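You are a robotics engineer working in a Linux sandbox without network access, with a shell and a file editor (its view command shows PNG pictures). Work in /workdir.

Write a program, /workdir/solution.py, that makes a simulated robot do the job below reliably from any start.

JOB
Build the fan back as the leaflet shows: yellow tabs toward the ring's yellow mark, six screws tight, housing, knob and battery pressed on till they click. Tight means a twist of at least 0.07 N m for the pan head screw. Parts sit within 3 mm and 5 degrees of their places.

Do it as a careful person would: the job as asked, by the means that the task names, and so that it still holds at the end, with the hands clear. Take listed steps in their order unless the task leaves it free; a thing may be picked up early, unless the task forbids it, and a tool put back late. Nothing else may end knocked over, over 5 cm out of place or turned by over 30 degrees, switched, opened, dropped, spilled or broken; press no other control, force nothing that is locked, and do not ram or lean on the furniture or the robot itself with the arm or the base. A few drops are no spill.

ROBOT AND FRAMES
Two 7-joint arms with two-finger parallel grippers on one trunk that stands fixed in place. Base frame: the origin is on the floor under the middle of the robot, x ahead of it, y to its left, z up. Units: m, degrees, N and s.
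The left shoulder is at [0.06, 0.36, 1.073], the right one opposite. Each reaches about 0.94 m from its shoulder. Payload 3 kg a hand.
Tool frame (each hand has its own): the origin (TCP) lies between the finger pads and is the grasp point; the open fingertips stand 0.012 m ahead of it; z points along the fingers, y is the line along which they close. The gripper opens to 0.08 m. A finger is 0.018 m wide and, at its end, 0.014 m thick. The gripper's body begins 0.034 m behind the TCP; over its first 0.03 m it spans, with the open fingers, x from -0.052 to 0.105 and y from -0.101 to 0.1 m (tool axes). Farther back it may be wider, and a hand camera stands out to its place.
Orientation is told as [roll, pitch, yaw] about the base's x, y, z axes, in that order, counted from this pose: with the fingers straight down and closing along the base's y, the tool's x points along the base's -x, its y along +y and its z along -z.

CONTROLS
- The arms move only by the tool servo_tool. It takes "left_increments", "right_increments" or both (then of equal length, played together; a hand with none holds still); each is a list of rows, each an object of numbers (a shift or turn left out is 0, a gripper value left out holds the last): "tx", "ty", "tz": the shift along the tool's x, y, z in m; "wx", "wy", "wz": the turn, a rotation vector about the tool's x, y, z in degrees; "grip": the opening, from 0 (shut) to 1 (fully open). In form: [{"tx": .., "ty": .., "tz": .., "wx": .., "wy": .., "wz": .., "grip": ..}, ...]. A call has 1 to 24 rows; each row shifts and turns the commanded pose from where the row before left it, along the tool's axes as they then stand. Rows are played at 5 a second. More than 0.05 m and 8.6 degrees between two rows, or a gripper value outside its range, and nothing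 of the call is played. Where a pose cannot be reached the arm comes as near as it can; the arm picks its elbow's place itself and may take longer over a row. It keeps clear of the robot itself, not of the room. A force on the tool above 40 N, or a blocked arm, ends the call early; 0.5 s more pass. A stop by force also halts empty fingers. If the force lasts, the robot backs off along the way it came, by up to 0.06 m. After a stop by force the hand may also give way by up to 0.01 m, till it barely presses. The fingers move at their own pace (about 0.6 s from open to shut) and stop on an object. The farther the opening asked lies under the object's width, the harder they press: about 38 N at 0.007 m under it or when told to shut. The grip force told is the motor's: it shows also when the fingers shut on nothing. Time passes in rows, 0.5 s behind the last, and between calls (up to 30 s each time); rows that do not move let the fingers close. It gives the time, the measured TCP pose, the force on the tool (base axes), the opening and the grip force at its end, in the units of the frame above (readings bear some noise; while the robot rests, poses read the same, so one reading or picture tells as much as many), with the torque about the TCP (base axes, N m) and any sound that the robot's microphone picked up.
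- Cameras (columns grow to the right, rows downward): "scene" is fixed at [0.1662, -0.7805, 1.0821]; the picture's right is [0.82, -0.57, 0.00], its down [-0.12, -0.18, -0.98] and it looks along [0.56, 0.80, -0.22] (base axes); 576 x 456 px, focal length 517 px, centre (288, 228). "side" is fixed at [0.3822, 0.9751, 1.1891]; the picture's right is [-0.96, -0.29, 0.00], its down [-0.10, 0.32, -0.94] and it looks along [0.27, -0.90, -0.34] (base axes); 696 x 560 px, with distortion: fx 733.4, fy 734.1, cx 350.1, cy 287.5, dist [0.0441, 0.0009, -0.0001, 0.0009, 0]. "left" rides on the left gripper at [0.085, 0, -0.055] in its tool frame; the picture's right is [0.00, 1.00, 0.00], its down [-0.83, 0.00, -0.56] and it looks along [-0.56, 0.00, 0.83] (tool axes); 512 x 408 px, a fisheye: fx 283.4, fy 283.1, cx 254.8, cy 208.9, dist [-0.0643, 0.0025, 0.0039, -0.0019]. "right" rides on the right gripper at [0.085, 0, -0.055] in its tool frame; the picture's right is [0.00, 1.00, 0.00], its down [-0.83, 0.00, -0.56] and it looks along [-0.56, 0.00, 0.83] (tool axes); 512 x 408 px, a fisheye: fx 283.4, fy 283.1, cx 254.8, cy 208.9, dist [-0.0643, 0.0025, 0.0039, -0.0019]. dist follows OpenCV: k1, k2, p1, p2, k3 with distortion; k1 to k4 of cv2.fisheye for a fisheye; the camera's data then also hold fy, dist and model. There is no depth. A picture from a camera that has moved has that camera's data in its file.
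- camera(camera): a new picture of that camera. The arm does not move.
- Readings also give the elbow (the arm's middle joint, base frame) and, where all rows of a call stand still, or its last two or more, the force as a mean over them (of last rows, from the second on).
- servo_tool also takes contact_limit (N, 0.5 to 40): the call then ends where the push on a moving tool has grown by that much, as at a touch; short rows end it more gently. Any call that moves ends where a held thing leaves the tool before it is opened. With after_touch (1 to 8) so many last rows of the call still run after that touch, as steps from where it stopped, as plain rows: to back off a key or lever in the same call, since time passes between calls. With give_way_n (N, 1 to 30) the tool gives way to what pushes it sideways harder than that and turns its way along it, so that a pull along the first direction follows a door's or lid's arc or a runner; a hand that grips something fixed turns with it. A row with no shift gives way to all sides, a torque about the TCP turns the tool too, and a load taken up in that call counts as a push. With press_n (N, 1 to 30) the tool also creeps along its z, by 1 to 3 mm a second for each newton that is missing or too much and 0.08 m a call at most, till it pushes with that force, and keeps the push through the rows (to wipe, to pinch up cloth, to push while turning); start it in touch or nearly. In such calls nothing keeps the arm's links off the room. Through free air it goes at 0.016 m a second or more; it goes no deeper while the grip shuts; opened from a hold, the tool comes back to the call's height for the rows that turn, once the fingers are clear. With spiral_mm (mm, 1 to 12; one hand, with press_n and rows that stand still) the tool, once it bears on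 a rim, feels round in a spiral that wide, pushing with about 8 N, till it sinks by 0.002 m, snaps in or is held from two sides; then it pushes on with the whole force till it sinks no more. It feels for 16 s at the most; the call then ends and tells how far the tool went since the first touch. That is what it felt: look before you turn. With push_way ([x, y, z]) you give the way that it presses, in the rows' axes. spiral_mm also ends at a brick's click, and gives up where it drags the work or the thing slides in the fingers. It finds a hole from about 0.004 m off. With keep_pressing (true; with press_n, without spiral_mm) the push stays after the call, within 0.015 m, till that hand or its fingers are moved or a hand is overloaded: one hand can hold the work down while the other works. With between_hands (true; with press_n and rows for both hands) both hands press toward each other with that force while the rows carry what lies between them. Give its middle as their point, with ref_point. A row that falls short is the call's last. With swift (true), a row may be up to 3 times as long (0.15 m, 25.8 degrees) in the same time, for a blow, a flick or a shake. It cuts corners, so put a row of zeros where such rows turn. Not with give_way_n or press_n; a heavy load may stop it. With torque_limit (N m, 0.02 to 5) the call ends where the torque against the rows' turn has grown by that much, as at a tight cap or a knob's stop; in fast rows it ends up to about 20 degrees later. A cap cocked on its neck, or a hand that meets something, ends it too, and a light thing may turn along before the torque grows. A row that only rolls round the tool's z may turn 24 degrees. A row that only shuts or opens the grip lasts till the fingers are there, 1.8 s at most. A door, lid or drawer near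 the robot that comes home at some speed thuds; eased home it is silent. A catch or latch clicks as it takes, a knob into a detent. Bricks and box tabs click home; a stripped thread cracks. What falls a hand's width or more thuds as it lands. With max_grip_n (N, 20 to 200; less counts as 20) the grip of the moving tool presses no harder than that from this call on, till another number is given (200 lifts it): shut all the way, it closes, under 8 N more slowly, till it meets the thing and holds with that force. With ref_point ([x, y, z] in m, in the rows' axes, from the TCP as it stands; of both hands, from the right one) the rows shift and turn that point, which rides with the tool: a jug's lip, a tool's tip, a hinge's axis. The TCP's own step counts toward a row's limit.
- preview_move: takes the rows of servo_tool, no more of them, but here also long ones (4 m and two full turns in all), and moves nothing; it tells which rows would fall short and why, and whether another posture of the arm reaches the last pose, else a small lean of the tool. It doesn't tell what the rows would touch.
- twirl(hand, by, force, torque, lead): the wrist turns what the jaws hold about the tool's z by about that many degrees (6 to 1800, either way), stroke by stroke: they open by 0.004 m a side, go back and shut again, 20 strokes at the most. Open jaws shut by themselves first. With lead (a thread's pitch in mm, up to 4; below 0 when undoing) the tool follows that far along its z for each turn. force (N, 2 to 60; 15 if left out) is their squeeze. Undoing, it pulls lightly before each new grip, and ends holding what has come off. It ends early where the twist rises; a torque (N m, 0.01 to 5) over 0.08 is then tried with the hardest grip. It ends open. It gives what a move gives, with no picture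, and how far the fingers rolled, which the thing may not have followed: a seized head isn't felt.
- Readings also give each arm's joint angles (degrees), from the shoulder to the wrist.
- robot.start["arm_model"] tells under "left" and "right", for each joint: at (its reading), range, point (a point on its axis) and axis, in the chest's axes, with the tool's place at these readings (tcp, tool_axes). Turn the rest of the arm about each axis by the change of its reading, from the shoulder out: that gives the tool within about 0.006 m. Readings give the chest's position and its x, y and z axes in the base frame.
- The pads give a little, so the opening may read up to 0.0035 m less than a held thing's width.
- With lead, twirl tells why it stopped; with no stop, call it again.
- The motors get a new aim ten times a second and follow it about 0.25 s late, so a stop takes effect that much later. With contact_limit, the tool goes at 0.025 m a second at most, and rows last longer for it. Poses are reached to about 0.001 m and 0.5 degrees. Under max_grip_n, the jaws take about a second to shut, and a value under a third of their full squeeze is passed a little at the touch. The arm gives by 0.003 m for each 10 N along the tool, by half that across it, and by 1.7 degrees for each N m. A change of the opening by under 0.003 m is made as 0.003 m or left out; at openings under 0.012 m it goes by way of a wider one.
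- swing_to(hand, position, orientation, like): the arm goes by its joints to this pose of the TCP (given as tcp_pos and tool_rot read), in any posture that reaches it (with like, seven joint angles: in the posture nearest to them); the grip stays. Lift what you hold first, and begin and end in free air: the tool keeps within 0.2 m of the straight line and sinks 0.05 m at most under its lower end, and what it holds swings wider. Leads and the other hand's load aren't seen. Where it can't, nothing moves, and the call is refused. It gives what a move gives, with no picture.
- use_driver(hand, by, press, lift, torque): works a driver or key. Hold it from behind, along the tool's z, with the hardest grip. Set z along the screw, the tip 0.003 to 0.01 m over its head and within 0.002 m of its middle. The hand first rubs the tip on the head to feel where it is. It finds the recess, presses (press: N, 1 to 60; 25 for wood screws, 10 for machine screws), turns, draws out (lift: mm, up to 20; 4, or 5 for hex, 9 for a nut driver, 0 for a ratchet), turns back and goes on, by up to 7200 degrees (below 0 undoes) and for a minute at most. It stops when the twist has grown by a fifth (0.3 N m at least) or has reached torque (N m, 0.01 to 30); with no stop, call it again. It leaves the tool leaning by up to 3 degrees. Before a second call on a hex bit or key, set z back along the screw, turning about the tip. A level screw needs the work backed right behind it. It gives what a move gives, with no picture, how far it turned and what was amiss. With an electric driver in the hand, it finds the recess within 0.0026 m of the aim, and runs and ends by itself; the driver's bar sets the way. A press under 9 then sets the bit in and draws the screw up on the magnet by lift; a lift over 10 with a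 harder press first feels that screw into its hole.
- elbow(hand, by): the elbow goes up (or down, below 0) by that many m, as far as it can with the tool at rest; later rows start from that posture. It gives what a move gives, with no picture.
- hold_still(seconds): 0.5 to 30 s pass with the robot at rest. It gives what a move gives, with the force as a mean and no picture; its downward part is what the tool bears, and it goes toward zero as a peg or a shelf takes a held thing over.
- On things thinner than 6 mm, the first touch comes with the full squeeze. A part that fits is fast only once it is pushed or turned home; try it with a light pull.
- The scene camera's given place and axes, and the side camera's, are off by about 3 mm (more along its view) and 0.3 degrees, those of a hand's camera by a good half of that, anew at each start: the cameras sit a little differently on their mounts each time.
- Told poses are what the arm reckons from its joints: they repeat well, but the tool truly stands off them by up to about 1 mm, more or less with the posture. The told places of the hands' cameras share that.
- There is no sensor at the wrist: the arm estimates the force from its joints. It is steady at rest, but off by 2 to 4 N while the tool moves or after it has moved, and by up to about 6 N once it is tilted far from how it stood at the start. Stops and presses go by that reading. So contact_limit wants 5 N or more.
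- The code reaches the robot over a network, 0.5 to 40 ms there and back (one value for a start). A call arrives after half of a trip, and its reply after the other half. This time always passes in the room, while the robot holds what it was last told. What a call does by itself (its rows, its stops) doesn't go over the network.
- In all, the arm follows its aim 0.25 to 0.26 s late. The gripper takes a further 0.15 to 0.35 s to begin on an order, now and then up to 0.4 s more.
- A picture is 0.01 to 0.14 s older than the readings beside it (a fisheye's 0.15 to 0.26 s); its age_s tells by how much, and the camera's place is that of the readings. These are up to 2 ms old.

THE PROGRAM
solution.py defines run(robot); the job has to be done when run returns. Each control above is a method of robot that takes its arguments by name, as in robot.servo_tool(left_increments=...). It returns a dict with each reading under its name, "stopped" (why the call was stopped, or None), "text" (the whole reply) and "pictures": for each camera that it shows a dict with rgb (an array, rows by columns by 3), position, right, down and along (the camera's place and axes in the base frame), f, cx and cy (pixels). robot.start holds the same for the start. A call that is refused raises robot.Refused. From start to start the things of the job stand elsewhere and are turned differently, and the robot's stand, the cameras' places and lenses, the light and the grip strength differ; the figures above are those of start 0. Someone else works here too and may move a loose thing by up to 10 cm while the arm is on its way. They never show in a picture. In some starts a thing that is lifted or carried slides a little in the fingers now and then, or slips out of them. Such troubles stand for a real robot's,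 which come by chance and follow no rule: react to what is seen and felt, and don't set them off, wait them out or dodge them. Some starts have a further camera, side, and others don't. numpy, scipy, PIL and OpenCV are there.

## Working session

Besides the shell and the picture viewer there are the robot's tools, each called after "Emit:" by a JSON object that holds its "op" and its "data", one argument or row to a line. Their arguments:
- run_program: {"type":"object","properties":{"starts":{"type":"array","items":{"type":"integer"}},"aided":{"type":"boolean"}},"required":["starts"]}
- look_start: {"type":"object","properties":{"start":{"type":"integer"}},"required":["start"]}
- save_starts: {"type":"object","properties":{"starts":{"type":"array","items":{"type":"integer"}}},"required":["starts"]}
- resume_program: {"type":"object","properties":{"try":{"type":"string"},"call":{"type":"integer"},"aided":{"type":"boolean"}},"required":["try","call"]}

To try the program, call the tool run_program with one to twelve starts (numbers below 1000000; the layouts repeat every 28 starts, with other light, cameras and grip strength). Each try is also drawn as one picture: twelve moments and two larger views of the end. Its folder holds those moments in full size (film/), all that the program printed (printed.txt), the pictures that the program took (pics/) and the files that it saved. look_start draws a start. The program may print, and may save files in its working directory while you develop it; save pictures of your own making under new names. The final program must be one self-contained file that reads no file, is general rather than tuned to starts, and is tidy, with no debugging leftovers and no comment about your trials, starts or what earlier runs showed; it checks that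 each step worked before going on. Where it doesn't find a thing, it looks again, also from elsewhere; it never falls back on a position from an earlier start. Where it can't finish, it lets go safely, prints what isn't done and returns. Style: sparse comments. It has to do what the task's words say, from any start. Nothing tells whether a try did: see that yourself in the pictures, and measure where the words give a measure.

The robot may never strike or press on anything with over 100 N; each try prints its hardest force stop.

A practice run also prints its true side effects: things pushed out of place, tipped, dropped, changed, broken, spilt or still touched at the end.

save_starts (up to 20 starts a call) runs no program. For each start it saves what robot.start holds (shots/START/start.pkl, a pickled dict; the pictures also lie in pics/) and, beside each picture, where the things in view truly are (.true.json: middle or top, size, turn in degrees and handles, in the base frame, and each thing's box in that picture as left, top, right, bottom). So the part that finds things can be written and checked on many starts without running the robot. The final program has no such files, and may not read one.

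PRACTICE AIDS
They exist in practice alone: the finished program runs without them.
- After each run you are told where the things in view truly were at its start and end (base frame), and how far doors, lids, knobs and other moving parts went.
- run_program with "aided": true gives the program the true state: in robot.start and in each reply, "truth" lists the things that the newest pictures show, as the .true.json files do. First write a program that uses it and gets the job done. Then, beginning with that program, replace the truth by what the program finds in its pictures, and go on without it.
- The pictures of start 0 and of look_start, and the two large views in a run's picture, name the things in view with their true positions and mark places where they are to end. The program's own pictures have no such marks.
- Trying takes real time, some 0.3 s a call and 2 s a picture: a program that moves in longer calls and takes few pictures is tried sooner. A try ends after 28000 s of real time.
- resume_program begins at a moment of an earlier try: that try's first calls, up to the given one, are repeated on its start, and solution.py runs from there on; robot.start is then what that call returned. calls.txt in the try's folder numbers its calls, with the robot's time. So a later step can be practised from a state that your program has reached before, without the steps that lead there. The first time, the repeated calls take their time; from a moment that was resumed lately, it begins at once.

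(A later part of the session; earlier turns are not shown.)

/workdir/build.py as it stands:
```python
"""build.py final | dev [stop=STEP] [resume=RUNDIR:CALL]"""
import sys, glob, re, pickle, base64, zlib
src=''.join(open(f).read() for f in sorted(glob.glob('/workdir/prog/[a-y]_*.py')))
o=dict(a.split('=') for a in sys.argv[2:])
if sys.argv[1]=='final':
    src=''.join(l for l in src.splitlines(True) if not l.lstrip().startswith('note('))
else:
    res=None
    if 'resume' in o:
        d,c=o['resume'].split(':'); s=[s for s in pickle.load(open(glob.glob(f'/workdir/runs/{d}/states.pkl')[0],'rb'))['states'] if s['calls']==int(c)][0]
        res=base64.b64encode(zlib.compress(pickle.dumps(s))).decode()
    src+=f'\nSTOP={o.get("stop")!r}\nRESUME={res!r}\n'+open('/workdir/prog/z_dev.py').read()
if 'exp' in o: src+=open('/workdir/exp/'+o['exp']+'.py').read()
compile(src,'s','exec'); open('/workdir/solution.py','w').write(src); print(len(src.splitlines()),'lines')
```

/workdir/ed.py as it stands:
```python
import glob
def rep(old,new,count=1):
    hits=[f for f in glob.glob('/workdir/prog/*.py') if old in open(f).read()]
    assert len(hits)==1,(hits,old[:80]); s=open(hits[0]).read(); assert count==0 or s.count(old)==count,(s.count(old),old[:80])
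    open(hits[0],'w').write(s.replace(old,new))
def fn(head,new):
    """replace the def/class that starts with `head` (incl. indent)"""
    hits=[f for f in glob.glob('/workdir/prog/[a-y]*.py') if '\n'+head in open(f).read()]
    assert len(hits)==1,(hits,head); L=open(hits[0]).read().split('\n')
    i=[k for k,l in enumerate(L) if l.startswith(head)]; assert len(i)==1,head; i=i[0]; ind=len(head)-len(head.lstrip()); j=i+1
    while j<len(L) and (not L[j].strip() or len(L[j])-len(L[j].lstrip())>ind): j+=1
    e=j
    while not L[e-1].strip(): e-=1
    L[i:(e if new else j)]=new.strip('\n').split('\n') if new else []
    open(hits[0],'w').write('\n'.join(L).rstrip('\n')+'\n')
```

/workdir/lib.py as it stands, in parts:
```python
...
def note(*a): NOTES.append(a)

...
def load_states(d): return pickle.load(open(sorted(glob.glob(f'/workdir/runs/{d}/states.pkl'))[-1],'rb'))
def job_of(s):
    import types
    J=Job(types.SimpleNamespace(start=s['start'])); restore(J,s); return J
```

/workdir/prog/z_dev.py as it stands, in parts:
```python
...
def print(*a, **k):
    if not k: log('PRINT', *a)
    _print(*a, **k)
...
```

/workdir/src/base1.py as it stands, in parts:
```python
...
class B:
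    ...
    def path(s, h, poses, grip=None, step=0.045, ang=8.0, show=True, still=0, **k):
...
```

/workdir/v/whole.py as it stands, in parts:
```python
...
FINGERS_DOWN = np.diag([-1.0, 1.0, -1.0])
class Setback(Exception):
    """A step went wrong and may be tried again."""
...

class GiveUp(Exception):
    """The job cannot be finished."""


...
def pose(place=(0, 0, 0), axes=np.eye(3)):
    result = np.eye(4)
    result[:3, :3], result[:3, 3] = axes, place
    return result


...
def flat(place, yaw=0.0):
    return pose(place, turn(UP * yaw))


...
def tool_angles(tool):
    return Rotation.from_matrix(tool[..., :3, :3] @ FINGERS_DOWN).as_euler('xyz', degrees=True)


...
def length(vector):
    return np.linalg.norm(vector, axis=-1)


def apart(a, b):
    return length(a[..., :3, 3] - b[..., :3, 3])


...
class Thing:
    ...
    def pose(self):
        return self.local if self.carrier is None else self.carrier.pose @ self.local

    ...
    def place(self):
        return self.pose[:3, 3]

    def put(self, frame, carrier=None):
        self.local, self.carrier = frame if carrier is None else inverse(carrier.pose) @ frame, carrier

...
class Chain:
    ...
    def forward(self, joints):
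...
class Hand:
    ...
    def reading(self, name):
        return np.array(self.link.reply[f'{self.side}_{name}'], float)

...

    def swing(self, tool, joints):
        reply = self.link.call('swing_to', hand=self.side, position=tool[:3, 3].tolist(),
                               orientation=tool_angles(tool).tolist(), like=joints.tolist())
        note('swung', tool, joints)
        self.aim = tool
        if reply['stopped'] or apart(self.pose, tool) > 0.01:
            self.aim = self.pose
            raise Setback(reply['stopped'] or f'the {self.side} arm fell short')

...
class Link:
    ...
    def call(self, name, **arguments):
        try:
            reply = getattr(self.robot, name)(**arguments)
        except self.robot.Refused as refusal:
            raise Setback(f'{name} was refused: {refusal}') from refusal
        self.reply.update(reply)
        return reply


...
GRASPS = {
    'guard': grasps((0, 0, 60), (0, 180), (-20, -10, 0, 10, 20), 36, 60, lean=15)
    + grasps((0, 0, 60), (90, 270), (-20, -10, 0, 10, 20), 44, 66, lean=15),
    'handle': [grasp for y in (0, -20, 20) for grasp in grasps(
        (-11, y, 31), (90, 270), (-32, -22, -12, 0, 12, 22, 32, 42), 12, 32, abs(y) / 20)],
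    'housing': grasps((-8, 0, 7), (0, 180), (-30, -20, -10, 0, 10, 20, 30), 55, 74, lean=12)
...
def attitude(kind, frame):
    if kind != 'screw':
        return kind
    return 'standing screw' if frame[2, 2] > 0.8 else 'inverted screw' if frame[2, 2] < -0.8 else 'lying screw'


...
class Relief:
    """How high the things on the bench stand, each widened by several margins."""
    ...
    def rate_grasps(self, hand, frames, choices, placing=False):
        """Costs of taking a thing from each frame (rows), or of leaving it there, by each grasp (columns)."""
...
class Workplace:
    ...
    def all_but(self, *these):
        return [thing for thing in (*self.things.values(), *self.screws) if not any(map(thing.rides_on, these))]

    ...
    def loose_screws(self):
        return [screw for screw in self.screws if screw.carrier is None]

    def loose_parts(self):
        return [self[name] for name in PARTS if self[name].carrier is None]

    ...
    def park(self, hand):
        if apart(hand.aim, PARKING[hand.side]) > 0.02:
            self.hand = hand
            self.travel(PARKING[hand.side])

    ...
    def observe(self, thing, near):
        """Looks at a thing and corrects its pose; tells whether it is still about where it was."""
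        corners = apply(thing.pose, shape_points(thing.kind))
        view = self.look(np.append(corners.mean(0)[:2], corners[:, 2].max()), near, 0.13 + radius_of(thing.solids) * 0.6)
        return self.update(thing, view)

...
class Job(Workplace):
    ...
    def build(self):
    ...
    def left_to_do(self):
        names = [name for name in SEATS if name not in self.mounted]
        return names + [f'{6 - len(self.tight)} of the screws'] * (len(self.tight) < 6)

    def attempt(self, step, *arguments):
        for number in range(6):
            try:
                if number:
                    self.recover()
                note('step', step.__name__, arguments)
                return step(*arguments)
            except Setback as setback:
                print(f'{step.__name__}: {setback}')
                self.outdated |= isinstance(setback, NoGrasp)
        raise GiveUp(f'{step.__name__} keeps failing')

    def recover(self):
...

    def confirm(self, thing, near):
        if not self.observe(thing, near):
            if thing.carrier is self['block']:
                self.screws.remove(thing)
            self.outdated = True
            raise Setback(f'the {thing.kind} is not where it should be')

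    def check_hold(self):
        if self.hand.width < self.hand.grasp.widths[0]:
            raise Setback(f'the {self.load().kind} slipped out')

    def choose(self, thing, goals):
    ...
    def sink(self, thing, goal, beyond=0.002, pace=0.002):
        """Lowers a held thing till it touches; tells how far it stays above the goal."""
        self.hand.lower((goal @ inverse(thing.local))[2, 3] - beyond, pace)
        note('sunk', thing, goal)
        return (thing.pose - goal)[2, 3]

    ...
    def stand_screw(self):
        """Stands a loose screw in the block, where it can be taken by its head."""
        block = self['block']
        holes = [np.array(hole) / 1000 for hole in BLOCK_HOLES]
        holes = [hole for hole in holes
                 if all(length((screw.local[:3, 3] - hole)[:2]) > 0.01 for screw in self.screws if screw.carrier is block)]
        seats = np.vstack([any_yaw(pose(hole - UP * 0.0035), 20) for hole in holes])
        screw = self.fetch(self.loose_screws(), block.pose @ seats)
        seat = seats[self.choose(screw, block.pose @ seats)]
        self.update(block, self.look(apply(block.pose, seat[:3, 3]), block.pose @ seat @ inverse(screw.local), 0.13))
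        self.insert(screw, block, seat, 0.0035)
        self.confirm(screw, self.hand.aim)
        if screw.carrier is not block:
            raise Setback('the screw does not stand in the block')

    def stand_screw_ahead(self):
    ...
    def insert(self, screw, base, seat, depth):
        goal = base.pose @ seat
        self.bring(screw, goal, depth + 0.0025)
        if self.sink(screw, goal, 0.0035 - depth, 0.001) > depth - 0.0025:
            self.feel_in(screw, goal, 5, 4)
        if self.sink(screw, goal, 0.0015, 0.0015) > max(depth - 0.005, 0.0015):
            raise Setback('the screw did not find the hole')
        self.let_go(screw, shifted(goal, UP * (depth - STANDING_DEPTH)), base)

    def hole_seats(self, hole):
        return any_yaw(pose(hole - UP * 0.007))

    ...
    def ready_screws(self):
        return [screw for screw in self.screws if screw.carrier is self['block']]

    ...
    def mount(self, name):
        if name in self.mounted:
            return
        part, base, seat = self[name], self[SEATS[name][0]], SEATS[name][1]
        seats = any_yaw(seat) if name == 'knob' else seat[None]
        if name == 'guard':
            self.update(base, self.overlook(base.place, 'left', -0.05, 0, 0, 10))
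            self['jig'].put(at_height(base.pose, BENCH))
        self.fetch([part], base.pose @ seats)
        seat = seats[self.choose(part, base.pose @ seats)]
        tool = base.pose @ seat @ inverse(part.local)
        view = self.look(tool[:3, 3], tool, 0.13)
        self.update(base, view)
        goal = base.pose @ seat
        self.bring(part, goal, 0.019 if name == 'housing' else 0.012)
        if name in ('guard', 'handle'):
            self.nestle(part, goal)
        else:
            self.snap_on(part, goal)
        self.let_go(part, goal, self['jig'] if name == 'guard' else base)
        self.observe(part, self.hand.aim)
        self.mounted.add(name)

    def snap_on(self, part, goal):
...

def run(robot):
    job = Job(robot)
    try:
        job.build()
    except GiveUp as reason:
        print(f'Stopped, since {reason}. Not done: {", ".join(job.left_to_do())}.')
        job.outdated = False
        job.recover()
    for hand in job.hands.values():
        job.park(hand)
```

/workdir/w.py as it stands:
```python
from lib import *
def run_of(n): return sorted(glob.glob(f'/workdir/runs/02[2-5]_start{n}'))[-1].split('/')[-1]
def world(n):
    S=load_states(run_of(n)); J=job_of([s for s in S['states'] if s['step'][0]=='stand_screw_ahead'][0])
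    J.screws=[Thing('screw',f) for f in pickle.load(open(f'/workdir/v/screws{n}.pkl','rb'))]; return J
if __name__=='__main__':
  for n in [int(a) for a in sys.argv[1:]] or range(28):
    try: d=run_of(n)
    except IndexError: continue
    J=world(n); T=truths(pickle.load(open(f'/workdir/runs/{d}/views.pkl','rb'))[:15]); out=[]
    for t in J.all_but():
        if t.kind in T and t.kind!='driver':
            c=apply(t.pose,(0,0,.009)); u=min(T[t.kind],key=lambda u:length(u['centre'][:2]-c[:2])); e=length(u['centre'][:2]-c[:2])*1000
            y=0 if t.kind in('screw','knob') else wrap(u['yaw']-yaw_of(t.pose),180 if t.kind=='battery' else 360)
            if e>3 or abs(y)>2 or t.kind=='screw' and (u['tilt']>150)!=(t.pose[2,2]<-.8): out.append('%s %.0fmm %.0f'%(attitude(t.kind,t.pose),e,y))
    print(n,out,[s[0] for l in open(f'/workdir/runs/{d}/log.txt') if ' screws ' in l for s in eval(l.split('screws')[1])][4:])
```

```bash
cd /workdir && cat > /tmp/e.py <<'EOF'
import sys; sys.path.insert(0,'/workdir')
from ed import *
rep('''class GiveUp(Exception):''','''class Refusal(Setback):
    """The robot did not accept a call."""


class GiveUp(Exception):''')
rep("raise Setback(f'{name} was refused: {refusal}') from refusal","raise Refusal(f'{name} was refused: {refusal}') from refusal")
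fn('    def swing(','''
    def swing(self, tool, joints, halvings=3):
        try:
            reply = self.link.call('swing_to', hand=self.side, position=tool[:3, 3].tolist(),
                                   orientation=tool_angles(tool).tolist(), like=joints.tolist())
        except Refusal:
            if not halvings:
                raise
            note('halving')
            midway = (self.reading('joint angles') + joints) / 2
            self.swing(self.chain.forward(midway[None])[0][0], midway, halvings - 1)
            return self.swing(tool, joints, halvings - 1)
        note('swung', tool, joints)
        self.aim = tool
        if reply['stopped'] or apart(self.pose, tool) > 0.01:
            self.aim = self.pose
            raise Setback(reply['stopped'] or f'the {self.side} arm fell short')
''')
fn('    def confirm(','''
    def confirm(self, thing, near):
        expected = attitude(thing.kind, thing.pose)
        if not self.observe(thing, near):
            if thing.carrier is self['block']:
                self.screws.remove(thing)
            self.outdated = True
            raise Setback(f'the {thing.kind} is not where it should be')
        if attitude(thing.kind, thing.pose) != expected:
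            raise Setback(f'that is no {expected}')
''')
rep('''        self.confirm(screw, self.hand.aim)
        if screw.carrier is not block:
            raise Setback('the screw does not stand in the block')
''','''        self.confirm(screw, self.hand.aim)
''')
rep('''        if self.sink(screw, goal, 0.0015, 0.0015) > max(depth - 0.005, 0.0015):
            raise Setback('the screw did not find the hole')
''','''        if self.sink(screw, goal, 0.0015, 0.0015) > max(depth - 0.005, 0.0015):
            raise Setback('the screw did not find the hole')
        if length(self.hand.reading('contact_force')[:2]) > 5.5:
            raise Setback('the screw jams in the hole')
''')
rep('''        self.observe(part, self.hand.aim)
        self.mounted.add(name)
''','''        seen = self.observe(part, flat(self.hand.aim[:3, 3], tool_angles(self.hand.aim)[2]) @ pose(axes=FINGERS_DOWN))
        if name != 'guard':
            part.local = seat
        if not seen and name in ('guard', 'handle'):
            part.put(part.pose)
            self.outdated = True
            raise Setback(f'the {name} did not stay in its place')
        self.mounted.add(name)
''')
rep("for number in range(6):\n            try:","for number in range(8):\n            try:")
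fn('def run(robot):\n'.rstrip(),'''
def run(robot):
    job = Job(robot)
    try:
        job.build()
    except GiveUp as reason:
        print(f'Stopped, since {reason}. Not done: {", ".join(job.left_to_do())}.')
        job.outdated = False
        for _ in range(3):
            with suppress(Setback, GiveUp):
                job.recover()
                break
    for hand in job.hands.values():
        with suppress(Setback):
            job.park(hand)
''')
EOF
python /tmp/e.py && python build.py dev && cat t15.py t17.py
```

```text
1884 lines
from dry import *
def one(n):
    J=world(n); C=J['jig'].place; o=[]
    for t in J.loose_screws()+J.loose_parts():
        d=J.difficulty(t,J.all_but(t))
        if d>6:
            d2=J.difficulty(t,J.all_but(t,*J.loose_parts(),*J.screws))
            t0=time.time(); p=J.raking(t)
            o.append('   %s %s d %.1f alone %.1f rake %.1f %s %s %.0fs'%(t.kind,((t.place-C)[:2]*1000).round(),d,d2,p.cost,p.hand and (p.hand.side,tool_angles(t.pose@p.grasp.before).round().tolist(),((p.goal-t.pose)[:2,3]*1000).round().tolist()),p.hand and '%.1f'%J.difficulty(Thing(t.kind,p.goal),J.all_but(t)),time.time()-t0))
    return '\n'.join(['%d %s'%(n,C[:2].round(2))]+o) if o else ''
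from multiprocessing import Pool
for r in Pool(2).imap(one,[int(a) for a in sys.argv[1:]] or range(28)):
    if r: print(r,flush=True)
from dry import *
cases=[(9,177,-108),(12,144,-218),(19,158,-174),(20,167,-245),(24,51,-317),(6,66,-347)]
for n,x,y in cases:
    J=world(n); P=J['jig'].place+(x/1e3,y/1e3,0); R=Relief(J.all_but(*J.loose_parts(),*J.screws)); print(n,x,y)
    for pitch in (-24,-12,0,15,30,42):
        row=[]
        for roll in (0,-15,15):
            T=np.array([pinch(P*1000+UP*abs(roll)*.3,yaw,pitch,roll) for yaw in range(0,360,15)])
            row.append(''.join(why(J.hands['right'],R,T,0 if roll else .018)))
        if set(''.join(row))!={'.'}: print('%4d'%pitch,'  '.join(row))
```

Emit:
{"op": "run_program", "data": {
  "starts": [2,3,11,13,14,21],
  "aided": true
}}

```text
start 2: the program ran to its end; ended at 1324 s after 864 calls; force stops 0; side effects: none; picture: runs/032_start2/film.png
truly, at the start (base frame, m): domed wire guard middle [0.604, 0.462, 0.787], turned -51.0 degrees; short carry handle middle [0.706, -0.098, 0.773], turned -94.0 degrees; pan head screw middle [0.637, -0.151, 0.753], turned -16.0 degrees; pan head screw middle [0.403, -0.112, 0.754], turned 26.0 degrees; pan head screw middle [0.456, -0.176, 0.754], turned -32.0 degrees; pan head screw middle [0.657, -0.34, 0.754], turned 94.0 degrees; pan head screw middle [0.624, -0.212, 0.753], turned -116.0 degrees; control housing middle [0.593, -0.279, 0.766], turned -171.0 degrees; ribbed speed knob middle [0.487, -0.099, 0.758], turned -105.0 degrees; small battery middle [0.456, -0.263, 0.772], turned -66.0 degrees; electric cross screwdriver middle [0.729, -0.233, 0.909], turned -90.0 degrees; cross screwdriver middle [0.73, -0.316, 0.851],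 turned -90.0 degrees; way bar (green end pushed in: it drives in; red: o middle [0.724, -0.233, 0.858], slid to 0.005 (shut -0.005, open 0.005); electric cross screwdriver shaft middle [0.73, -0.233, 0.805], turned to -0.0 degrees (shut 0.0, open 360.0); rim ring middle [0.605, 0.1, 0.778], turned -90.0 degrees; leaflet middle [0.943, 0.038, 0.883], turned -94.0 degrees
truly, at the end (base frame, m): domed wire guard middle [0.607, 0.1, 0.822], turned -90.0 degrees; short carry handle middle [0.608, 0.181, 0.878], turned -90.0 degrees; pan head screw middle [0.699, 0.008, 0.788], turned -38.0 degrees; pan head screw middle [0.515, 0.008, 0.788], turned -158.0 degrees; pan head screw middle [0.561, 0.17, 0.853], turned -151.0 degrees; pan head screw middle [0.653, 0.17, 0.853], turned -48.0 degrees; pan head screw middle [0.515, 0.192, 0.788], turned -15.0 degrees; pan head screw middle [0.699, 0.192, 0.788], turned 63.0 degrees; control housing middle [0.607, 0.087, 0.86], turned -89.0 degrees; ribbed speed knob middle [0.607, 0.124, 0.876], turned -80.0 degrees; small battery middle [0.608, 0.066, 0.889], turned -89.0 degrees
truly, parts that move: way bar (green end pushed in: it drives in; red: o slides from -5 (shut) to 5 (open) mm: 5 at the start, 5 to 5 on the way, 5 at the end; electric cross screwdriver shaft turns from 0 (shut) to 360 (open) degrees: -0 at the start, -15287.2 to -0 on the way, -15287.2 at the end
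stand_screw_ahead: the grasp on the screw failed

start 3: the program ran to its end; ended at 1226 s after 670 calls; force stops 0; side effects: none; picture: runs/032_start3/film.png
truly, at the start (base frame, m): domed wire guard middle [0.728, 0.336, 0.787], turned 124.0 degrees; short carry handle middle [0.914, -0.194, 0.773], turned -102.0 degrees; pan head screw middle [0.568, -0.013, 0.754], turned -5.0 degrees; pan head screw middle [0.618, -0.322, 0.754], turned -131.0 degrees; pan head screw middle [0.62, -0.4, 0.754], turned -151.0 degrees; pan head screw middle [0.77, -0.46, 0.753], turned 110.0 degrees; pan head screw middle [0.709, -0.332, 0.754], turned 62.0 degrees; pan head screw middle [0.557, -0.242, 0.754], turned 12.0 degrees; control housing middle [0.775, -0.345, 0.766], turned -80.0 degrees; ribbed speed knob middle [0.628, -0.181, 0.758], turned -46.0 degrees; small battery middle [0.633, -0.25, 0.772], turned -87.0 degrees; rim ring middle [0.755, 0.0, 0.778], turned -90.0 degrees; electric cross screwdriver middle [0.879, -0.333, 0.909], turned -90.0 degrees; way bar (green end pushed in: it drives in; red: o middle [0.874, -0.333, 0.858], slid to 0.005 (shut -0.005, open 0.005)
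truly, at the end (base frame, m): domed wire guard middle [0.756, 0.0, 0.822], turned -90.0 degrees; short carry handle middle [0.914, -0.194, 0.773], turned -102.0 degrees; pan head screw middle [0.74, -0.235, 0.771], turned -125.0 degrees; pan head screw middle [0.663, -0.092, 0.792], turned 26.0 degrees; pan head screw middle [0.74, -0.265, 0.771], turned -161.0 degrees; pan head screw middle [0.74, -0.205, 0.771], turned -118.0 degrees; pan head screw middle [0.71, -0.235, 0.771], turned -75.0 degrees; pan head screw middle [0.71, -0.205, 0.771], turned 165.0 degrees; control housing middle [0.776, -0.345, 0.766], turned -81.0 degrees; ribbed speed knob middle [0.628, -0.181, 0.758], turned -46.0 degrees; small battery middle [0.576, -0.435, 0.772], turned -180.0 degrees
truly, parts that move: way bar (green end pushed in: it drives in; red: o slides from -5 (shut) to 5 (open) mm: 5 at the start, 5 to 5 on the way, 5 at the end; electric cross screwdriver shaft turns from 0 (shut) to 360 (open) degrees: -0 at the start, -0 to -0 on the way, -0 at the end
stand_screw_ahead: stopped (right hand): the held thing left the tool; the commanded pose is now the measured one
stand_screw_ahead: the grasp on the screw failed
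seat_screw: no grasp suits the screw
seat_screw: no grasp suits the screw
seat_screw: no grasp suits the screw
seat_screw: no grasp suits the screw
seat_screw: no grasp suits the screw
seat_screw: no grasp suits the screw
seat_screw: no grasp suits the screw
seat_screw: no grasp suits the screw
Stopped, since seat_screw keeps failing. Not done: handle, housing, knob, battery, 6 of the screws.

start 11: the program ran to its end; ended at 1354 s after 921 calls; force stops 0; side effects: none; picture: runs/032_start11/film.png
truly, at the start (base frame, m): domed wire guard middle [0.689, 0.539, 0.787], turned -43.0 degrees; short carry handle middle [0.765, -0.076, 0.773], turned -93.0 degrees; pan head screw middle [0.465, -0.039, 0.754], turned 10.0 degrees; pan head screw middle [0.558, -0.13, 0.754], turned -160.0 degrees; pan head screw middle [0.55, -0.092, 0.754], turned 9.0 degrees; pan head screw middle [0.662, -0.16, 0.754], turned 174.0 degrees; pan head screw middle [0.607, -0.191, 0.754], turned 80.0 degrees; control housing middle [0.692, -0.251, 0.766], turned -98.0 degrees; ribbed speed knob middle [0.69, -0.354, 0.758], turned -128.0 degrees; small battery middle [0.514, -0.209, 0.772], turned -24.0 degrees; rim ring middle [0.655, 0.15, 0.778], turned -90.0 degrees; electric cross screwdriver middle [0.779, -0.183, 0.909], turned -90.0 degrees; cross screwdriver middle [0.78, -0.266, 0.851], turned -90.0 degrees; way bar (green end pushed in: it drives in; red: o middle [0.774, -0.183, 0.858], slid to 0.005 (shut -0.005, open 0.005); electric cross screwdriver shaft middle [0.78, -0.183, 0.805], turned to -0.0 degrees (shut 0.0, open 360.0)
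truly, at the end (base frame, m): domed wire guard middle [0.656, 0.15, 0.822], turned -90.0 degrees; short carry handle middle [0.657, 0.232, 0.878], turned -90.0 degrees; pan head screw middle [0.748, 0.058, 0.788], turned -144.0 degrees; pan head screw middle [0.564, 0.059, 0.788], turned -97.0 degrees; pan head screw middle [0.564, 0.242, 0.788], turned 67.0 degrees; pan head screw middle [0.61, 0.221, 0.853], turned -106.0 degrees; pan head screw middle [0.702, 0.22, 0.853], turned -159.0 degrees; control housing middle [0.656, 0.137, 0.86], turned -90.0 degrees; ribbed speed knob middle [0.656, 0.174, 0.876], turned -124.0 degrees; small battery middle [0.656, 0.116, 0.889], turned -89.0 degrees
truly, parts that move: way bar (green end pushed in: it drives in; red: o slides from -5 (shut) to 5 (open) mm: 5 at the start, 5 to 5 on the way, 5 at the end; electric cross screwdriver shaft turns from 0 (shut) to 360 (open) degrees: -0 at the start, -15039.4 to -0 on the way, -15039.4 at the end

start 13: the program ran to its end; ended at 1391 s after 924 calls; force stops 0; side effects: none; picture: runs/032_start13/film.png
truly, at the start (base frame, m): domed wire guard middle [0.799, 0.456, 0.787], turned -74.0 degrees; short carry handle middle [0.892, -0.088, 0.773], turned 78.0 degrees; pan head screw middle [0.605, -0.087, 0.754], turned 9.0 degrees; pan head screw middle [0.584, -0.173, 0.754], turned -95.0 degrees; pan head screw middle [0.643, -0.113, 0.754], turned -123.0 degrees; pan head screw middle [0.586, -0.254, 0.754], turned 122.0 degrees; control housing middle [0.771, -0.273, 0.766], turned -95.0 degrees; ribbed speed knob middle [0.671, -0.208, 0.758], turned -102.0 degrees; small battery middle [0.647, -0.405, 0.772], turned 100.0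 degrees; rim ring middle [0.755, 0.1, 0.778], turned -90.0 degrees; electric cross screwdriver middle [0.879, -0.233, 0.909], turned -90.0 degrees; cross screwdriver middle [0.88, -0.316, 0.851], turned -90.0 degrees; way bar (green end pushed in: it drives in; red: o middle [0.874, -0.233, 0.858], slid to 0.005 (shut -0.005, open 0.005)
truly, at the end (base frame, m): domed wire guard middle [0.755, 0.099, 0.822], turned -90.0 degrees; short carry handle middle [0.755, 0.18, 0.878], turned -89.0 degrees; pan head screw middle [0.662, 0.007, 0.788], turned 73.0 degrees; pan head screw middle [0.846, 0.007, 0.788], turned 39.0 degrees; pan head screw middle [0.662, 0.191, 0.788], turned -172.0 degrees; pan head screw middle [0.846, 0.191, 0.788], turned -180.0 degrees; pan head screw middle [0.8, 0.169, 0.853], turned 134.0 degrees; pan head screw middle [0.708, 0.169, 0.853], turned 7.0 degrees; control housing middle [0.755, 0.086, 0.86], turned -90.0 degrees; ribbed speed knob middle [0.754, 0.123, 0.876], turned -34.0 degrees; small battery middle [0.755, 0.065, 0.889], turned -90.0 degrees
truly, parts that move: way bar (green end pushed in: it drives in; red: o slides from -5 (shut) to 5 (open) mm: 5 at the start, 5 to 5 on the way, 5 at the end; electric cross screwdriver shaft turns from 0 (shut) to 360 (open) degrees: -0 at the start, -15090.1 to -0 on the way, -15090.1 at the end

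start 14: the program ran to its end; ended at 1499 s after 961 calls; force stops 1, the hardest at 40 N; side effects: none; picture: runs/032_start14/film.png
truly, at the start (base frame, m): domed wire guard middle [0.577, 0.42, 0.787], turned -63.0 degrees; short carry handle middle [0.661, -0.182, 0.773], turned -90.0 degrees; pan head screw middle [0.587, -0.124, 0.753], turned -90.0 degrees; pan head screw middle [0.478, -0.25, 0.754], turned -74.0 degrees; pan head screw middle [0.49, -0.334, 0.754], turned 119.0 degrees; pan head screw middle [0.681, -0.131, 0.754], turned -102.0 degrees; pan head screw middle [0.383, -0.126, 0.754], turned 175.0 degrees; pan head screw middle [0.398, -0.174, 0.754], turned -139.0 degrees; control housing middle [0.576, -0.352, 0.766], turned 93.0 degrees; ribbed speed knob middle [0.596, -0.236, 0.758], turned -60.0 degrees; small battery middle [0.408, -0.265, 0.772], turned -163.0 degrees; electric cross screwdriver middle [0.679, -0.283, 0.909], turned -90.0 degrees; rim ring middle [0.555, 0.05, 0.778], turned -90.0 degrees; way bar (green end pushed in: it drives in; red: o middle [0.674, -0.283, 0.858], slid to 0.005 (shut -0.005, open 0.005); cross screwdriver middle [0.68, -0.366, 0.851], turned -90.0 degrees; leaflet middle [0.863, 0.009, 0.883], turned -98.0 degrees
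truly, at the end (base frame, m): domed wire guard middle [0.554, 0.05, 0.822], turned -90.0 degrees; short carry handle middle [0.554, 0.131, 0.878], turned -90.0 degrees; pan head screw middle [0.526, -0.236, 0.759], turned 167.0 degrees; pan head screw middle [0.463, -0.042, 0.788], turned -49.0 degrees; pan head screw middle [0.508, 0.12, 0.857], turned 91.0 degrees; control housing middle [0.576, -0.352, 0.766], turned 93.0 degrees; ribbed speed knob middle [0.596, -0.236, 0.758], turned -60.0 degrees; small battery middle [0.408, -0.265, 0.772], turned -163.0 degrees
truly, parts that move: way bar (green end pushed in: it drives in; red: o slides from -5 (shut) to 5 (open) mm: 5 at the start, 5 to 5 on the way, 5 at the end; electric cross screwdriver shaft turns from 0 (shut) to 360 (open) degrees: -0 at the start, -10201.1 to -0 on the way, -10201.1 at the end
stand_screw_ahead: stopped (right hand): the held thing left the tool; the commanded pose is now the measured one
stand_screw_ahead: stopped (right hand): the held thing left the tool; the commanded pose is now the measured one
stand_screw_ahead: stopped in row 4 (right hand): the force on the tool passed its limit at 40 N (the readings are from after the stop); the commanded pose is now the measured one
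mount: the handle is not where it should be
seat_screw: no grasp suits the screw
seat_screw: that is no lying screw
seat_screw: no grasp suits the screw
seat_screw: no grasp suits the screw
seat_screw: no grasp suits the screw
seat_screw: no grasp suits the screw
seat_screw: no grasp suits the screw
seat_screw: no grasp suits the screw
Stopped, since seat_screw keeps failing. Not done: housing, knob, battery, 2 of the screws.

start 21: the program ran to its end; ended at 1152 s after 716 calls; force stops 0; side effects: none; picture: runs/032_start21/film.png
truly, at the start (base frame, m): domed wire guard middle [0.644, 0.405, 0.787], turned 2.0 degrees; short carry handle middle [0.685, -0.124, 0.773], turned -84.0 degrees; pan head screw middle [0.485, -0.121, 0.754], turned -177.0 degrees; pan head screw middle [0.436, -0.244, 0.754], turned 49.0 degrees; pan head screw middle [0.662, -0.172, 0.754], turned -20.0 degrees; pan head screw middle [0.507, -0.16, 0.754], turned -160.0 degrees; pan head screw middle [0.455, -0.063, 0.759], turned -144.0 degrees; pan head screw middle [0.769, -0.142, 0.754], turned -138.0 degrees; control housing middle [0.626, -0.308, 0.766], turned -104.0 degrees; ribbed speed knob middle [0.506, -0.203, 0.758], turned -30.0 degrees; small battery middle [0.502, -0.327, 0.772], turned 70.0 degrees; electric cross screwdriver middle [0.729, -0.233, 0.909], turned -90.0 degrees; cross screwdriver middle [0.73, -0.316, 0.851], turned -90.0 degrees; way bar (green end pushed in: it drives in; red: o middle [0.724, -0.233, 0.858], slid to 0.005 (shut -0.005, open 0.005); electric cross screwdriver shaft middle [0.73, -0.233, 0.805], turned to -0.0 degrees (shut 0.0, open 360.0); rim ring middle [0.605, 0.1, 0.778], turned -90.0 degrees
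truly, at the end (base frame, m): domed wire guard middle [0.605, 0.101, 0.822], turned -90.0 degrees; short carry handle middle [0.479, -0.127, 0.773], turned 0.0 degrees; pan head screw middle [0.56, -0.135, 0.771], turned -78.0 degrees; pan head screw middle [0.512, 0.009, 0.792], turned -167.0 degrees; pan head screw middle [0.56, -0.105, 0.771], turned -75.0 degrees; pan head screw middle [0.696, 0.192, 0.792], turned -70.0 degrees; pan head screw middle [0.59, -0.105, 0.771], turned -96.0 degrees; control housing middle [0.626, -0.308, 0.766], turned -104.0 degrees; ribbed speed knob middle [0.506, -0.203, 0.758], turned -30.0 degrees; small battery middle [0.502, -0.327, 0.772], turned 70.0 degrees
truly, parts that move: way bar (green end pushed in: it drives in; red: o slides from -5 (shut) to 5 (open) mm: 5 at the start, 5 to 5 on the way, 5 at the end; electric cross screwdriver shaft turns from 0 (shut) to 360 (open) degrees: -0 at the start, -0 to -0 on the way, -0 at the end
stand_screw_ahead: the grasp on the screw failed
seat_screw: no grasp suits the screw
seat_screw: no grasp suits the screw
seat_screw: no grasp suits the screw
seat_screw: no grasp suits the screw
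seat_screw: no grasp suits the screw
seat_screw: no grasp suits the screw
seat_screw: no grasp suits the screw
seat_screw: no grasp suits the screw
Stopped, since seat_screw keeps failing. Not done: handle, housing, knob, battery, 6 of the screws.
```

```bash
cd /workdir && for s in 3 14 21; do echo == $s; ./lg 032_start$s | grep -B7 -A1 "PRINT" | awk '!s[$0]++' | head -52 | cut -c1-150; done
```

```text
== 3
109 STEP stand_screw_ahead ()
109 plan lying screw [715.3 -325.6 751.8] right 1.6 direct [0 45 -119]
109 route via 1
115 see screw v21 .93 [-1.9 .8 0] -.3 err [0 .5 .5] tilt 79 [.93 .81 .66]
122 gripped w 8 z .3 err [-.2 .7 .2] tilt 79
124 ! stopped (right hand): the held thing left the tool
124 swung off [20 9 -24 -6 -47 11 97] 48.4
124 PRINT stand_screw_ahead: stopped (right hand): the held thing left the tool
153 STEP stand_screw_ahead ()
--
209 see screw v33 .89 [0 0 0] -19 err [-.6 -1.6 0] [.79 .77 .77 .89]
209 STEP stand_screw_ahead ()
209 plan lying screw [714.9 -301.3 751.8] right 6.2 detour [0 0 -171]
212 see screw v34 .87 [-1 1.8 0] 3.3 err [-1 -.5 -.5] tilt 80 [.87 .77 .7]
212 plan lying screw [713.8 -299.4 751.8] right 7 detour [0 0 -47]
215 see screw v35 .89 [-.8 -1.8 0] -3.1 err [0 .9 -.5] tilt 80 [.89 .77 .45]
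225 gripped w 2.5 z 6.9 err [-3.3 15 -6.4] tilt 84
225 PRINT stand_screw_ahead: the grasp on the screw failed
227 STEP stand_screw_ahead ()
456 gripped w 7.7 z .2 err [-.7 1.1 .8] tilt 3
461 see guard v56 .82 [2 .8 0] 0 err [-1.9 .7 0] yaw .8 
465 brought [.1 .4 9.8] F [0 -1 4] w 7.8 err [.1 .9 -1.3] tilt 2 [0 -10 44]
466 sunk [.3 .4 9.6] F [0 -1 3] w 7.8 err [0 .9 -1.1] tilt 2 
467 felt [-2.1 -1.5 -.5] F [0 -2 1] w 7.7 err [.4 .8 -1] 
468 sunk [-2.1 -1.5 -.5] F [0 -2 3] w 7.7 err [.4 .8 -1] 
470 STEP seat_screw ((-.0919 -.0919 .0065) None)
470 PRINT seat_screw: no grasp suits the screw
499 STEP seat_screw ((-.0919 -.0919 .0065) None)
499 PRINT seat_screw: no grasp suits the screw
527 STEP seat_screw ((-.0919 -.0919 .0065) None)
527 PRINT seat_screw: no grasp suits the screw
555 STEP seat_screw ((-.0919 -.0919 .0065) None)
555 PRINT seat_screw: no grasp suits the screw
583 STEP seat_screw ((-.0919 -.0919 .0065) None)
583 PRINT seat_screw: no grasp suits the screw
611 STEP seat_screw ((-.0919 -.0919 .0065) None)
611 PRINT seat_screw: no grasp suits the screw
639 STEP seat_screw ((-.0919 -.0919 .0065) None)
639 PRINT seat_screw: no grasp suits the screw
667 STEP seat_screw ((-.0919 -.0919 .0065) None)
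667 PRINT seat_screw: no grasp suits the screw
667 PRINT Stopped since seat_screw keeps failing Not done: handle housing knob battery 6 of the screws.
670 END cpu 303
== 14
37 swung off [12 0 -12 0 -1 0 1] .4
48 STEP stand_screw_ahead ()
48 plan lying screw [391.2 -181 751.8] right 2.4 direct [0 45 44]
52 see screw v15 .95 [.5 .4 0] -.9 err [-.2 .6 .5] tilt 79 [.95 .78 .74]
59 gripped w 7.8 z -.3 err [-.2 -.7 .8] tilt 79
61 ! stopped (right hand): the held thing left the tool
61 swung off [16 24 -2 -17 -81 42 105] 185.7
61 PRINT stand_screw_ahead: stopped (right hand): the held thing left the tool
68 swung off [-7 0 8 0 -1 0 1] .5
--
118 see screw v26 .95 [0 0 0] 120 err [-.8 .2 0] [.84 .79 .75 .95]
118 STEP stand_screw_ahead ()
118 plan lying screw [594.9 -128.5 751.8] right 2.9 detour [0 0 86]
121 see screw v27 .96 [-.4 -.2 0] -3.1 err [-.4 -.7 -.5] tilt 80 [.96 .71 .64]
131 gripped w 16.9 z -.2 err [1.3 4 -.3] tilt 79
134 ! heard: thud / stopped (right hand): the held thing left the tool
134 swung off [27 8 -2 -37 0 29 -112] 287.9
134 PRINT stand_screw_ahead: stopped (right hand): the held thing left the tool
141 swung off [-8 0 8 0 -1 0 1] .4
314 see screw v49 .93 [0 0 0] 100 err [-.8 -.4 0] [.83 .77 .73 .93]
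314 STEP stand_screw_ahead ()
314 plan lying screw [485.1 -327.6 751.8] right 3.5 detour [0 0 122]
317 see screw v50 .96 [1.1 1.5 0] -2.1 err [-.7 -.2 .5] tilt 79 [.96 .79 .93]
325 gripped w 8.1 z -.1 err [-.7 .4 .6] tilt 79
331 brought [.1 .1 4] F [1 0 1] w 7.8 err [.6 -.6 .5] tilt 79 [0 0 -30]
332 ! stopped in row 4 (right hand): the force on the tool passed its limit at 40 N 
332 PRINT stand_screw_ahead: stopped in row 4 (right hand): the force on the tool passed its limit at 40 N 
336 brought [-.1 -.2 4] F [1 -1 0] w 7.8 err [.8 .2 .3] tilt 60 [0 20 30]
691 sunk [-.1 .1 49.2] F [1 1 -2] w 42.1 [-1.4 1.2 -.2] ax [.02 0 -10168.4] 
692 sunk [0 .7 .6] F [1 1 -2] w 42.1 [-1.5 .6 -.6] ax [.03 0 -10201.1] 
694 STEP present ([(-.07 -.045 .0723) (-.07 .045 .0723)],)
694 reach [[0 1.5 1.5] [0 1.5 1.5]] [0 0]
694 STEP mount ('handle',)
694 plan handle [661 -182 750] right 2.7 direct [0 -22 1]
700 see handle v77 .24 [-1.8 -5.1 0] 1 err [-39.1 -16.9 0] yaw 1.3 
700 PRINT mount: the handle is not where it should be
709 swung off [-8 0 8 0 -1 0 0] .6
767 gripped w 7.8 z .4 err [.2 .8 -.4] tilt 3
773 see guard v90 .79 [2 .9 0] 0 err [1 -1.3 0] yaw .2 
776 brought [0 0 9.8] F [2 0 1] w 7.8 err [-.3 .6 -.1] tilt 3 [0 0 75]
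777 sunk [-.1 .5 7.7] F [2 0 1] w 7.8 err [-.2 .1 0] tilt 3 
778 felt [-.8 -2.1 -1.9] F [2 0 3] w 7.8 err [.5 .6 -.4] tilt 1 
779 sunk [-.8 -2.1 -1.8] F [2 1 3] w 7.8 err [.5 .6 -.5] tilt 1 
781 STEP seat_screw ((-.07 .045 .0723) None)
781 PRINT seat_screw: no grasp suits the screw
783 route via 1
789 swung off [-6 0 6 0 -1 0 0] .3
800 swung off [12 0 -12 0 -1 0 1] .3
811 STEP seat_screw ((-.07 .045 .0723) None)
811 plan lying screw [513.2 -237.5 751.8] right 7.4 detour [0 0 91]
816 see screw v99 .74 [12.9 1.2 16.2] 179 err [0 .3 0] tilt 180 [.73 .61 .74]
816 PRINT seat_screw: that is no lying screw
== 21
140 sunk [-1.2 -1.2 -1.2] F [1 0 1] w 7.8 err [.6 .8 -.3] tilt 7 
146 see block v22 .75 [.1 -.1 0] 0 
146 see screw v22 .93 [0 0 0] 99.9 err [-.7 .6 0] [.82 .79 .74 .93]
146 STEP stand_screw_ahead ()
146 plan lying screw [670.5 -175.8 751.8] right 4.4 detour [0 15 -173]
151 see screw v23 .91 [-.7 .6 0] 3.5 err [.6 .3 .5] tilt 79 [.91 .72 .57]
158 gripped w 2.3 z -.2 err [-9 -1.1 .7] tilt 80
158 PRINT stand_screw_ahead: the grasp on the screw failed
160 STEP stand_screw_ahead ()
--
497 gripped w 7.8 z 0 err [-.9 -.3 0] tilt 5
503 see guard v51 .64 [-2.2 .2 0] 0 err [-.7 -.8 0] yaw .4 
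511 brought [.2 .4 8.8] F [1 0 2] w 7.8 err [-.3 -.5 -.3] tilt 2 [0 10 44]
512 sunk [.1 .2 5.5] F [-1 2 7] w 7.8 err [-.2 -.3 0] tilt 2 
513 felt [-1.5 0 -1.7] F [0 0 3] w 7.8 err [-.6 -.1 .2] 
514 sunk [-1.5 0 -1.7] F [0 1 3] w 7.8 err [-.6 -.1 .2] 
516 STEP seat_screw ((-.0919 -.0919 .0065) None)
516 PRINT seat_screw: no grasp suits the screw
545 STEP seat_screw ((-.0919 -.0919 .0065) None)
545 PRINT seat_screw: no grasp suits the screw
573 STEP seat_screw ((-.0919 -.0919 .0065) None)
573 PRINT seat_screw: no grasp suits the screw
601 STEP seat_screw ((-.0919 -.0919 .0065) None)
601 PRINT seat_screw: no grasp suits the screw
629 STEP seat_screw ((-.0919 -.0919 .0065) None)
629 PRINT seat_screw: no grasp suits the screw
657 STEP seat_screw ((-.0919 -.0919 .0065) None)
657 PRINT seat_screw: no grasp suits the screw
685 STEP seat_screw ((-.0919 -.0919 .0065) None)
685 PRINT seat_screw: no grasp suits the screw
713 STEP seat_screw ((-.0919 -.0919 .0065) None)
713 PRINT seat_screw: no grasp suits the screw
713 PRINT Stopped since seat_screw keeps failing Not done: handle housing knob battery 6 of the screws.
716 END cpu 230
```

View /workdir/runs/032_start13/film.png

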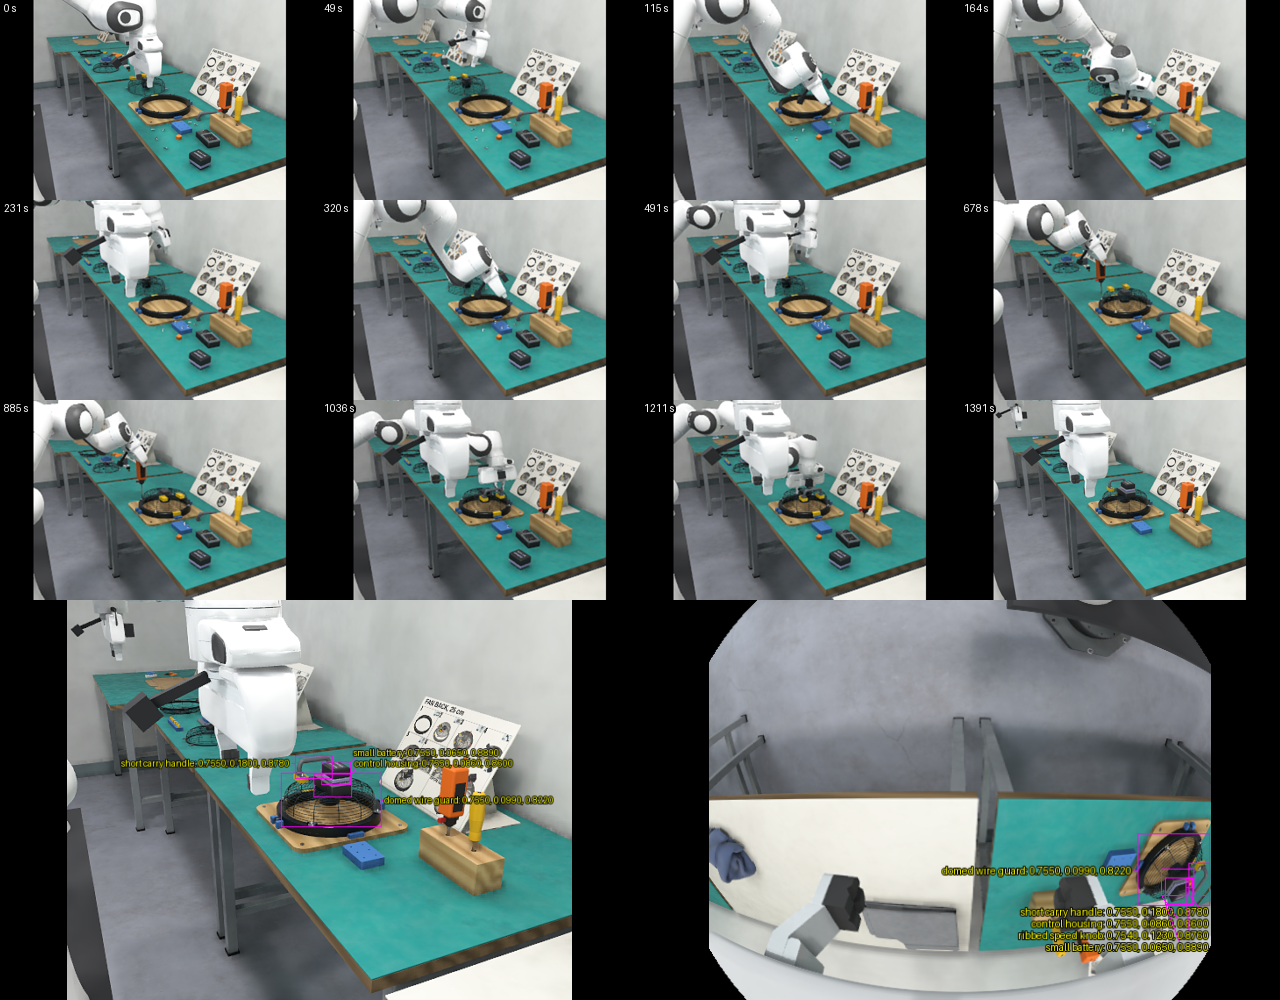

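```bash
cd /workdir && export OMP_NUM_THREADS=1 OPENBLAS_NUM_THREADS=1 && sed -n 40,70p lib.py; grep -h "reach" runs/032_start{3,21}/log.txt | cut -c1-260; ./lg 032_start14 326 345; ./lg 032_start3 212 226;  cat > t18.py <<'EOF'
from dry import *
for d,c in (('032_start3',470),('032_start21',516)):
    J=job_of([s for s in load_states(d)['states'] if s['calls']==c][0]); hole=(-.0919,-.0919,.0065); g=J['guard'].pose@J.hole_seats(hole)
    print(d,g[0][:3,3].round(3),J['guard'].place.round(3),[(t.kind,t.place[:2].round(3).tolist()) for t in J.loose_parts()+J.loose_screws()])
    for s in J.ready_screws():
        R=Relief(J.all_but(s)); G=GRASPS['standing screw']
        print(s.place.round(3),[(h.side,np.isfinite(R.rate_grasps(h,s.pose[None],G)).sum(),np.isfinite(R.rate_grasps(h,g,G,True)).any(0).sum()) for h in J.hands.values()])
EOF
python t18.py
```

```text
    for v in V: v['shift']=sh[list(v['pictures'])[0]]
    return V
@lru_cache
def shifts(n):
    for f in sorted(glob.glob(f'/workdir/runs/*_start{n}/log.txt')):
        if 'find_ring' in open(f).read(300):
            V=pickle.load(open(f.replace('log.txt','views.pkl'),'rb'))[:4]
            for v in V:
                for p in v['pictures'].values(): p['rgb']=cv2.imdecode(p['rgb'],1)
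            return {list(v['pictures'])[0]:lens_shift(view_of({**v,'shift':np.zeros(3)})) for v in V}
def load_states(d): return pickle.load(open(sorted(glob.glob(f'/workdir/runs/{d}/states.pkl'))[-1],'rb'))
def job_of(s):
    import types
    J=Job(types.SimpleNamespace(start=s['start'])); restore(J,s); return J
443 744   reach [[inf, inf, inf, inf, inf], [2.6, inf, 7.5, inf, 10.9], [inf, inf, inf, inf, inf], [3.4, inf, 10.0, inf, 10.6]] [0.6, 0.6, inf, 0.6]
435 674   reach [[2.0, 6.9, 5.3, 8.6, 9.8], [1.0, 6.3, 4.2, 8.6, 9.8], [2.8, 7.8, 6.8, 9.5, 12.0], [3.4, 8.4, 7.4, 11.4, 10.6]] [0.7, 0.7, 0.7, 0.7]
331 brought [.1 .1 4] F [1 0 1] w 7.8 err [.6 -.6 .5] tilt 79 [0 0 -30]
332 ! stopped in row 4 (right hand): the force on the tool passed its limit at 40 N 
332 PRINT stand_screw_ahead: stopped in row 4 (right hand): the force on the tool passed its limit at 40 N 
336 brought [-.1 -.2 4] F [1 -1 0] w 7.8 err [.8 .2 .3] tilt 60 [0 20 30]
337 sunk [-.4 -.2 -9] F [0 0 0] w 7.8 err [1.1 .2 1.3] tilt 66 
339 STEP stand_screw_ahead ()
339 plan lying screw [440.9 -169.8 751.8] right 3.3 detour [0 0 30]
343 see screw v51 .96 [8 4 0] .6 err [.7 .3 -.5] tilt 80 [.96 .82 .95]
212 see screw v34 .87 [-1 1.8 0] 3.3 err [-1 -.5 -.5] tilt 80 [.87 .77 .7]
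212 plan lying screw [713.8 -299.4 751.8] right 7 detour [0 0 -47]
215 see screw v35 .89 [-.8 -1.8 0] -3.1 err [0 .9 -.5] tilt 80 [.89 .77 .45]
225 gripped w 2.5 z 6.9 err [-3.3 15 -6.4] tilt 84
225 PRINT stand_screw_ahead: the grasp on the screw failed
032_start3 [0.667 0.093 0.785] [ 0.758 -0.001  0.785] [('housing', [0.777, -0.345]), ('battery', [0.576, -0.436]), ('handle', [0.915, -0.193]), ('knob', [0.628, -0.182])]
[ 0.741 -0.237  0.762] [('left', np.int64(0), np.int64(0)), ('right', np.int64(171), np.int64(0))]
[ 0.711 -0.207  0.762] [('left', np.int64(0), np.int64(0)), ('right', np.int64(117), np.int64(0))]
[ 0.711 -0.237  0.762] [('left', np.int64(0), np.int64(0)), ('right', np.int64(203), np.int64(0))]
[ 0.741 -0.267  0.762] [('left', np.int64(0), np.int64(0)), ('right', np.int64(208), np.int64(0))]
[ 0.741 -0.207  0.762] [('left', np.int64(0), np.int64(0)), ('right', np.int64(108), np.int64(0))]
032_start21 [0.514 0.194 0.785] [0.606 0.102 0.785] [('housing', [0.626, -0.309]), ('battery', [0.503, -0.328]), ('handle', [0.476, -0.126]), ('knob', [0.505, -0.203])]
[ 0.56  -0.135  0.762] [('left', np.int64(202), np.int64(0)), ('right', np.int64(214), np.int64(0))]
[ 0.59  -0.105  0.762] [('left', np.int64(98), np.int64(0)), ('right', np.int64(108), np.int64(0))]
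[ 0.56  -0.105  0.762] [('left', np.int64(104), np.int64(0)), ('right', np.int64(108), np.int64(0))]
```

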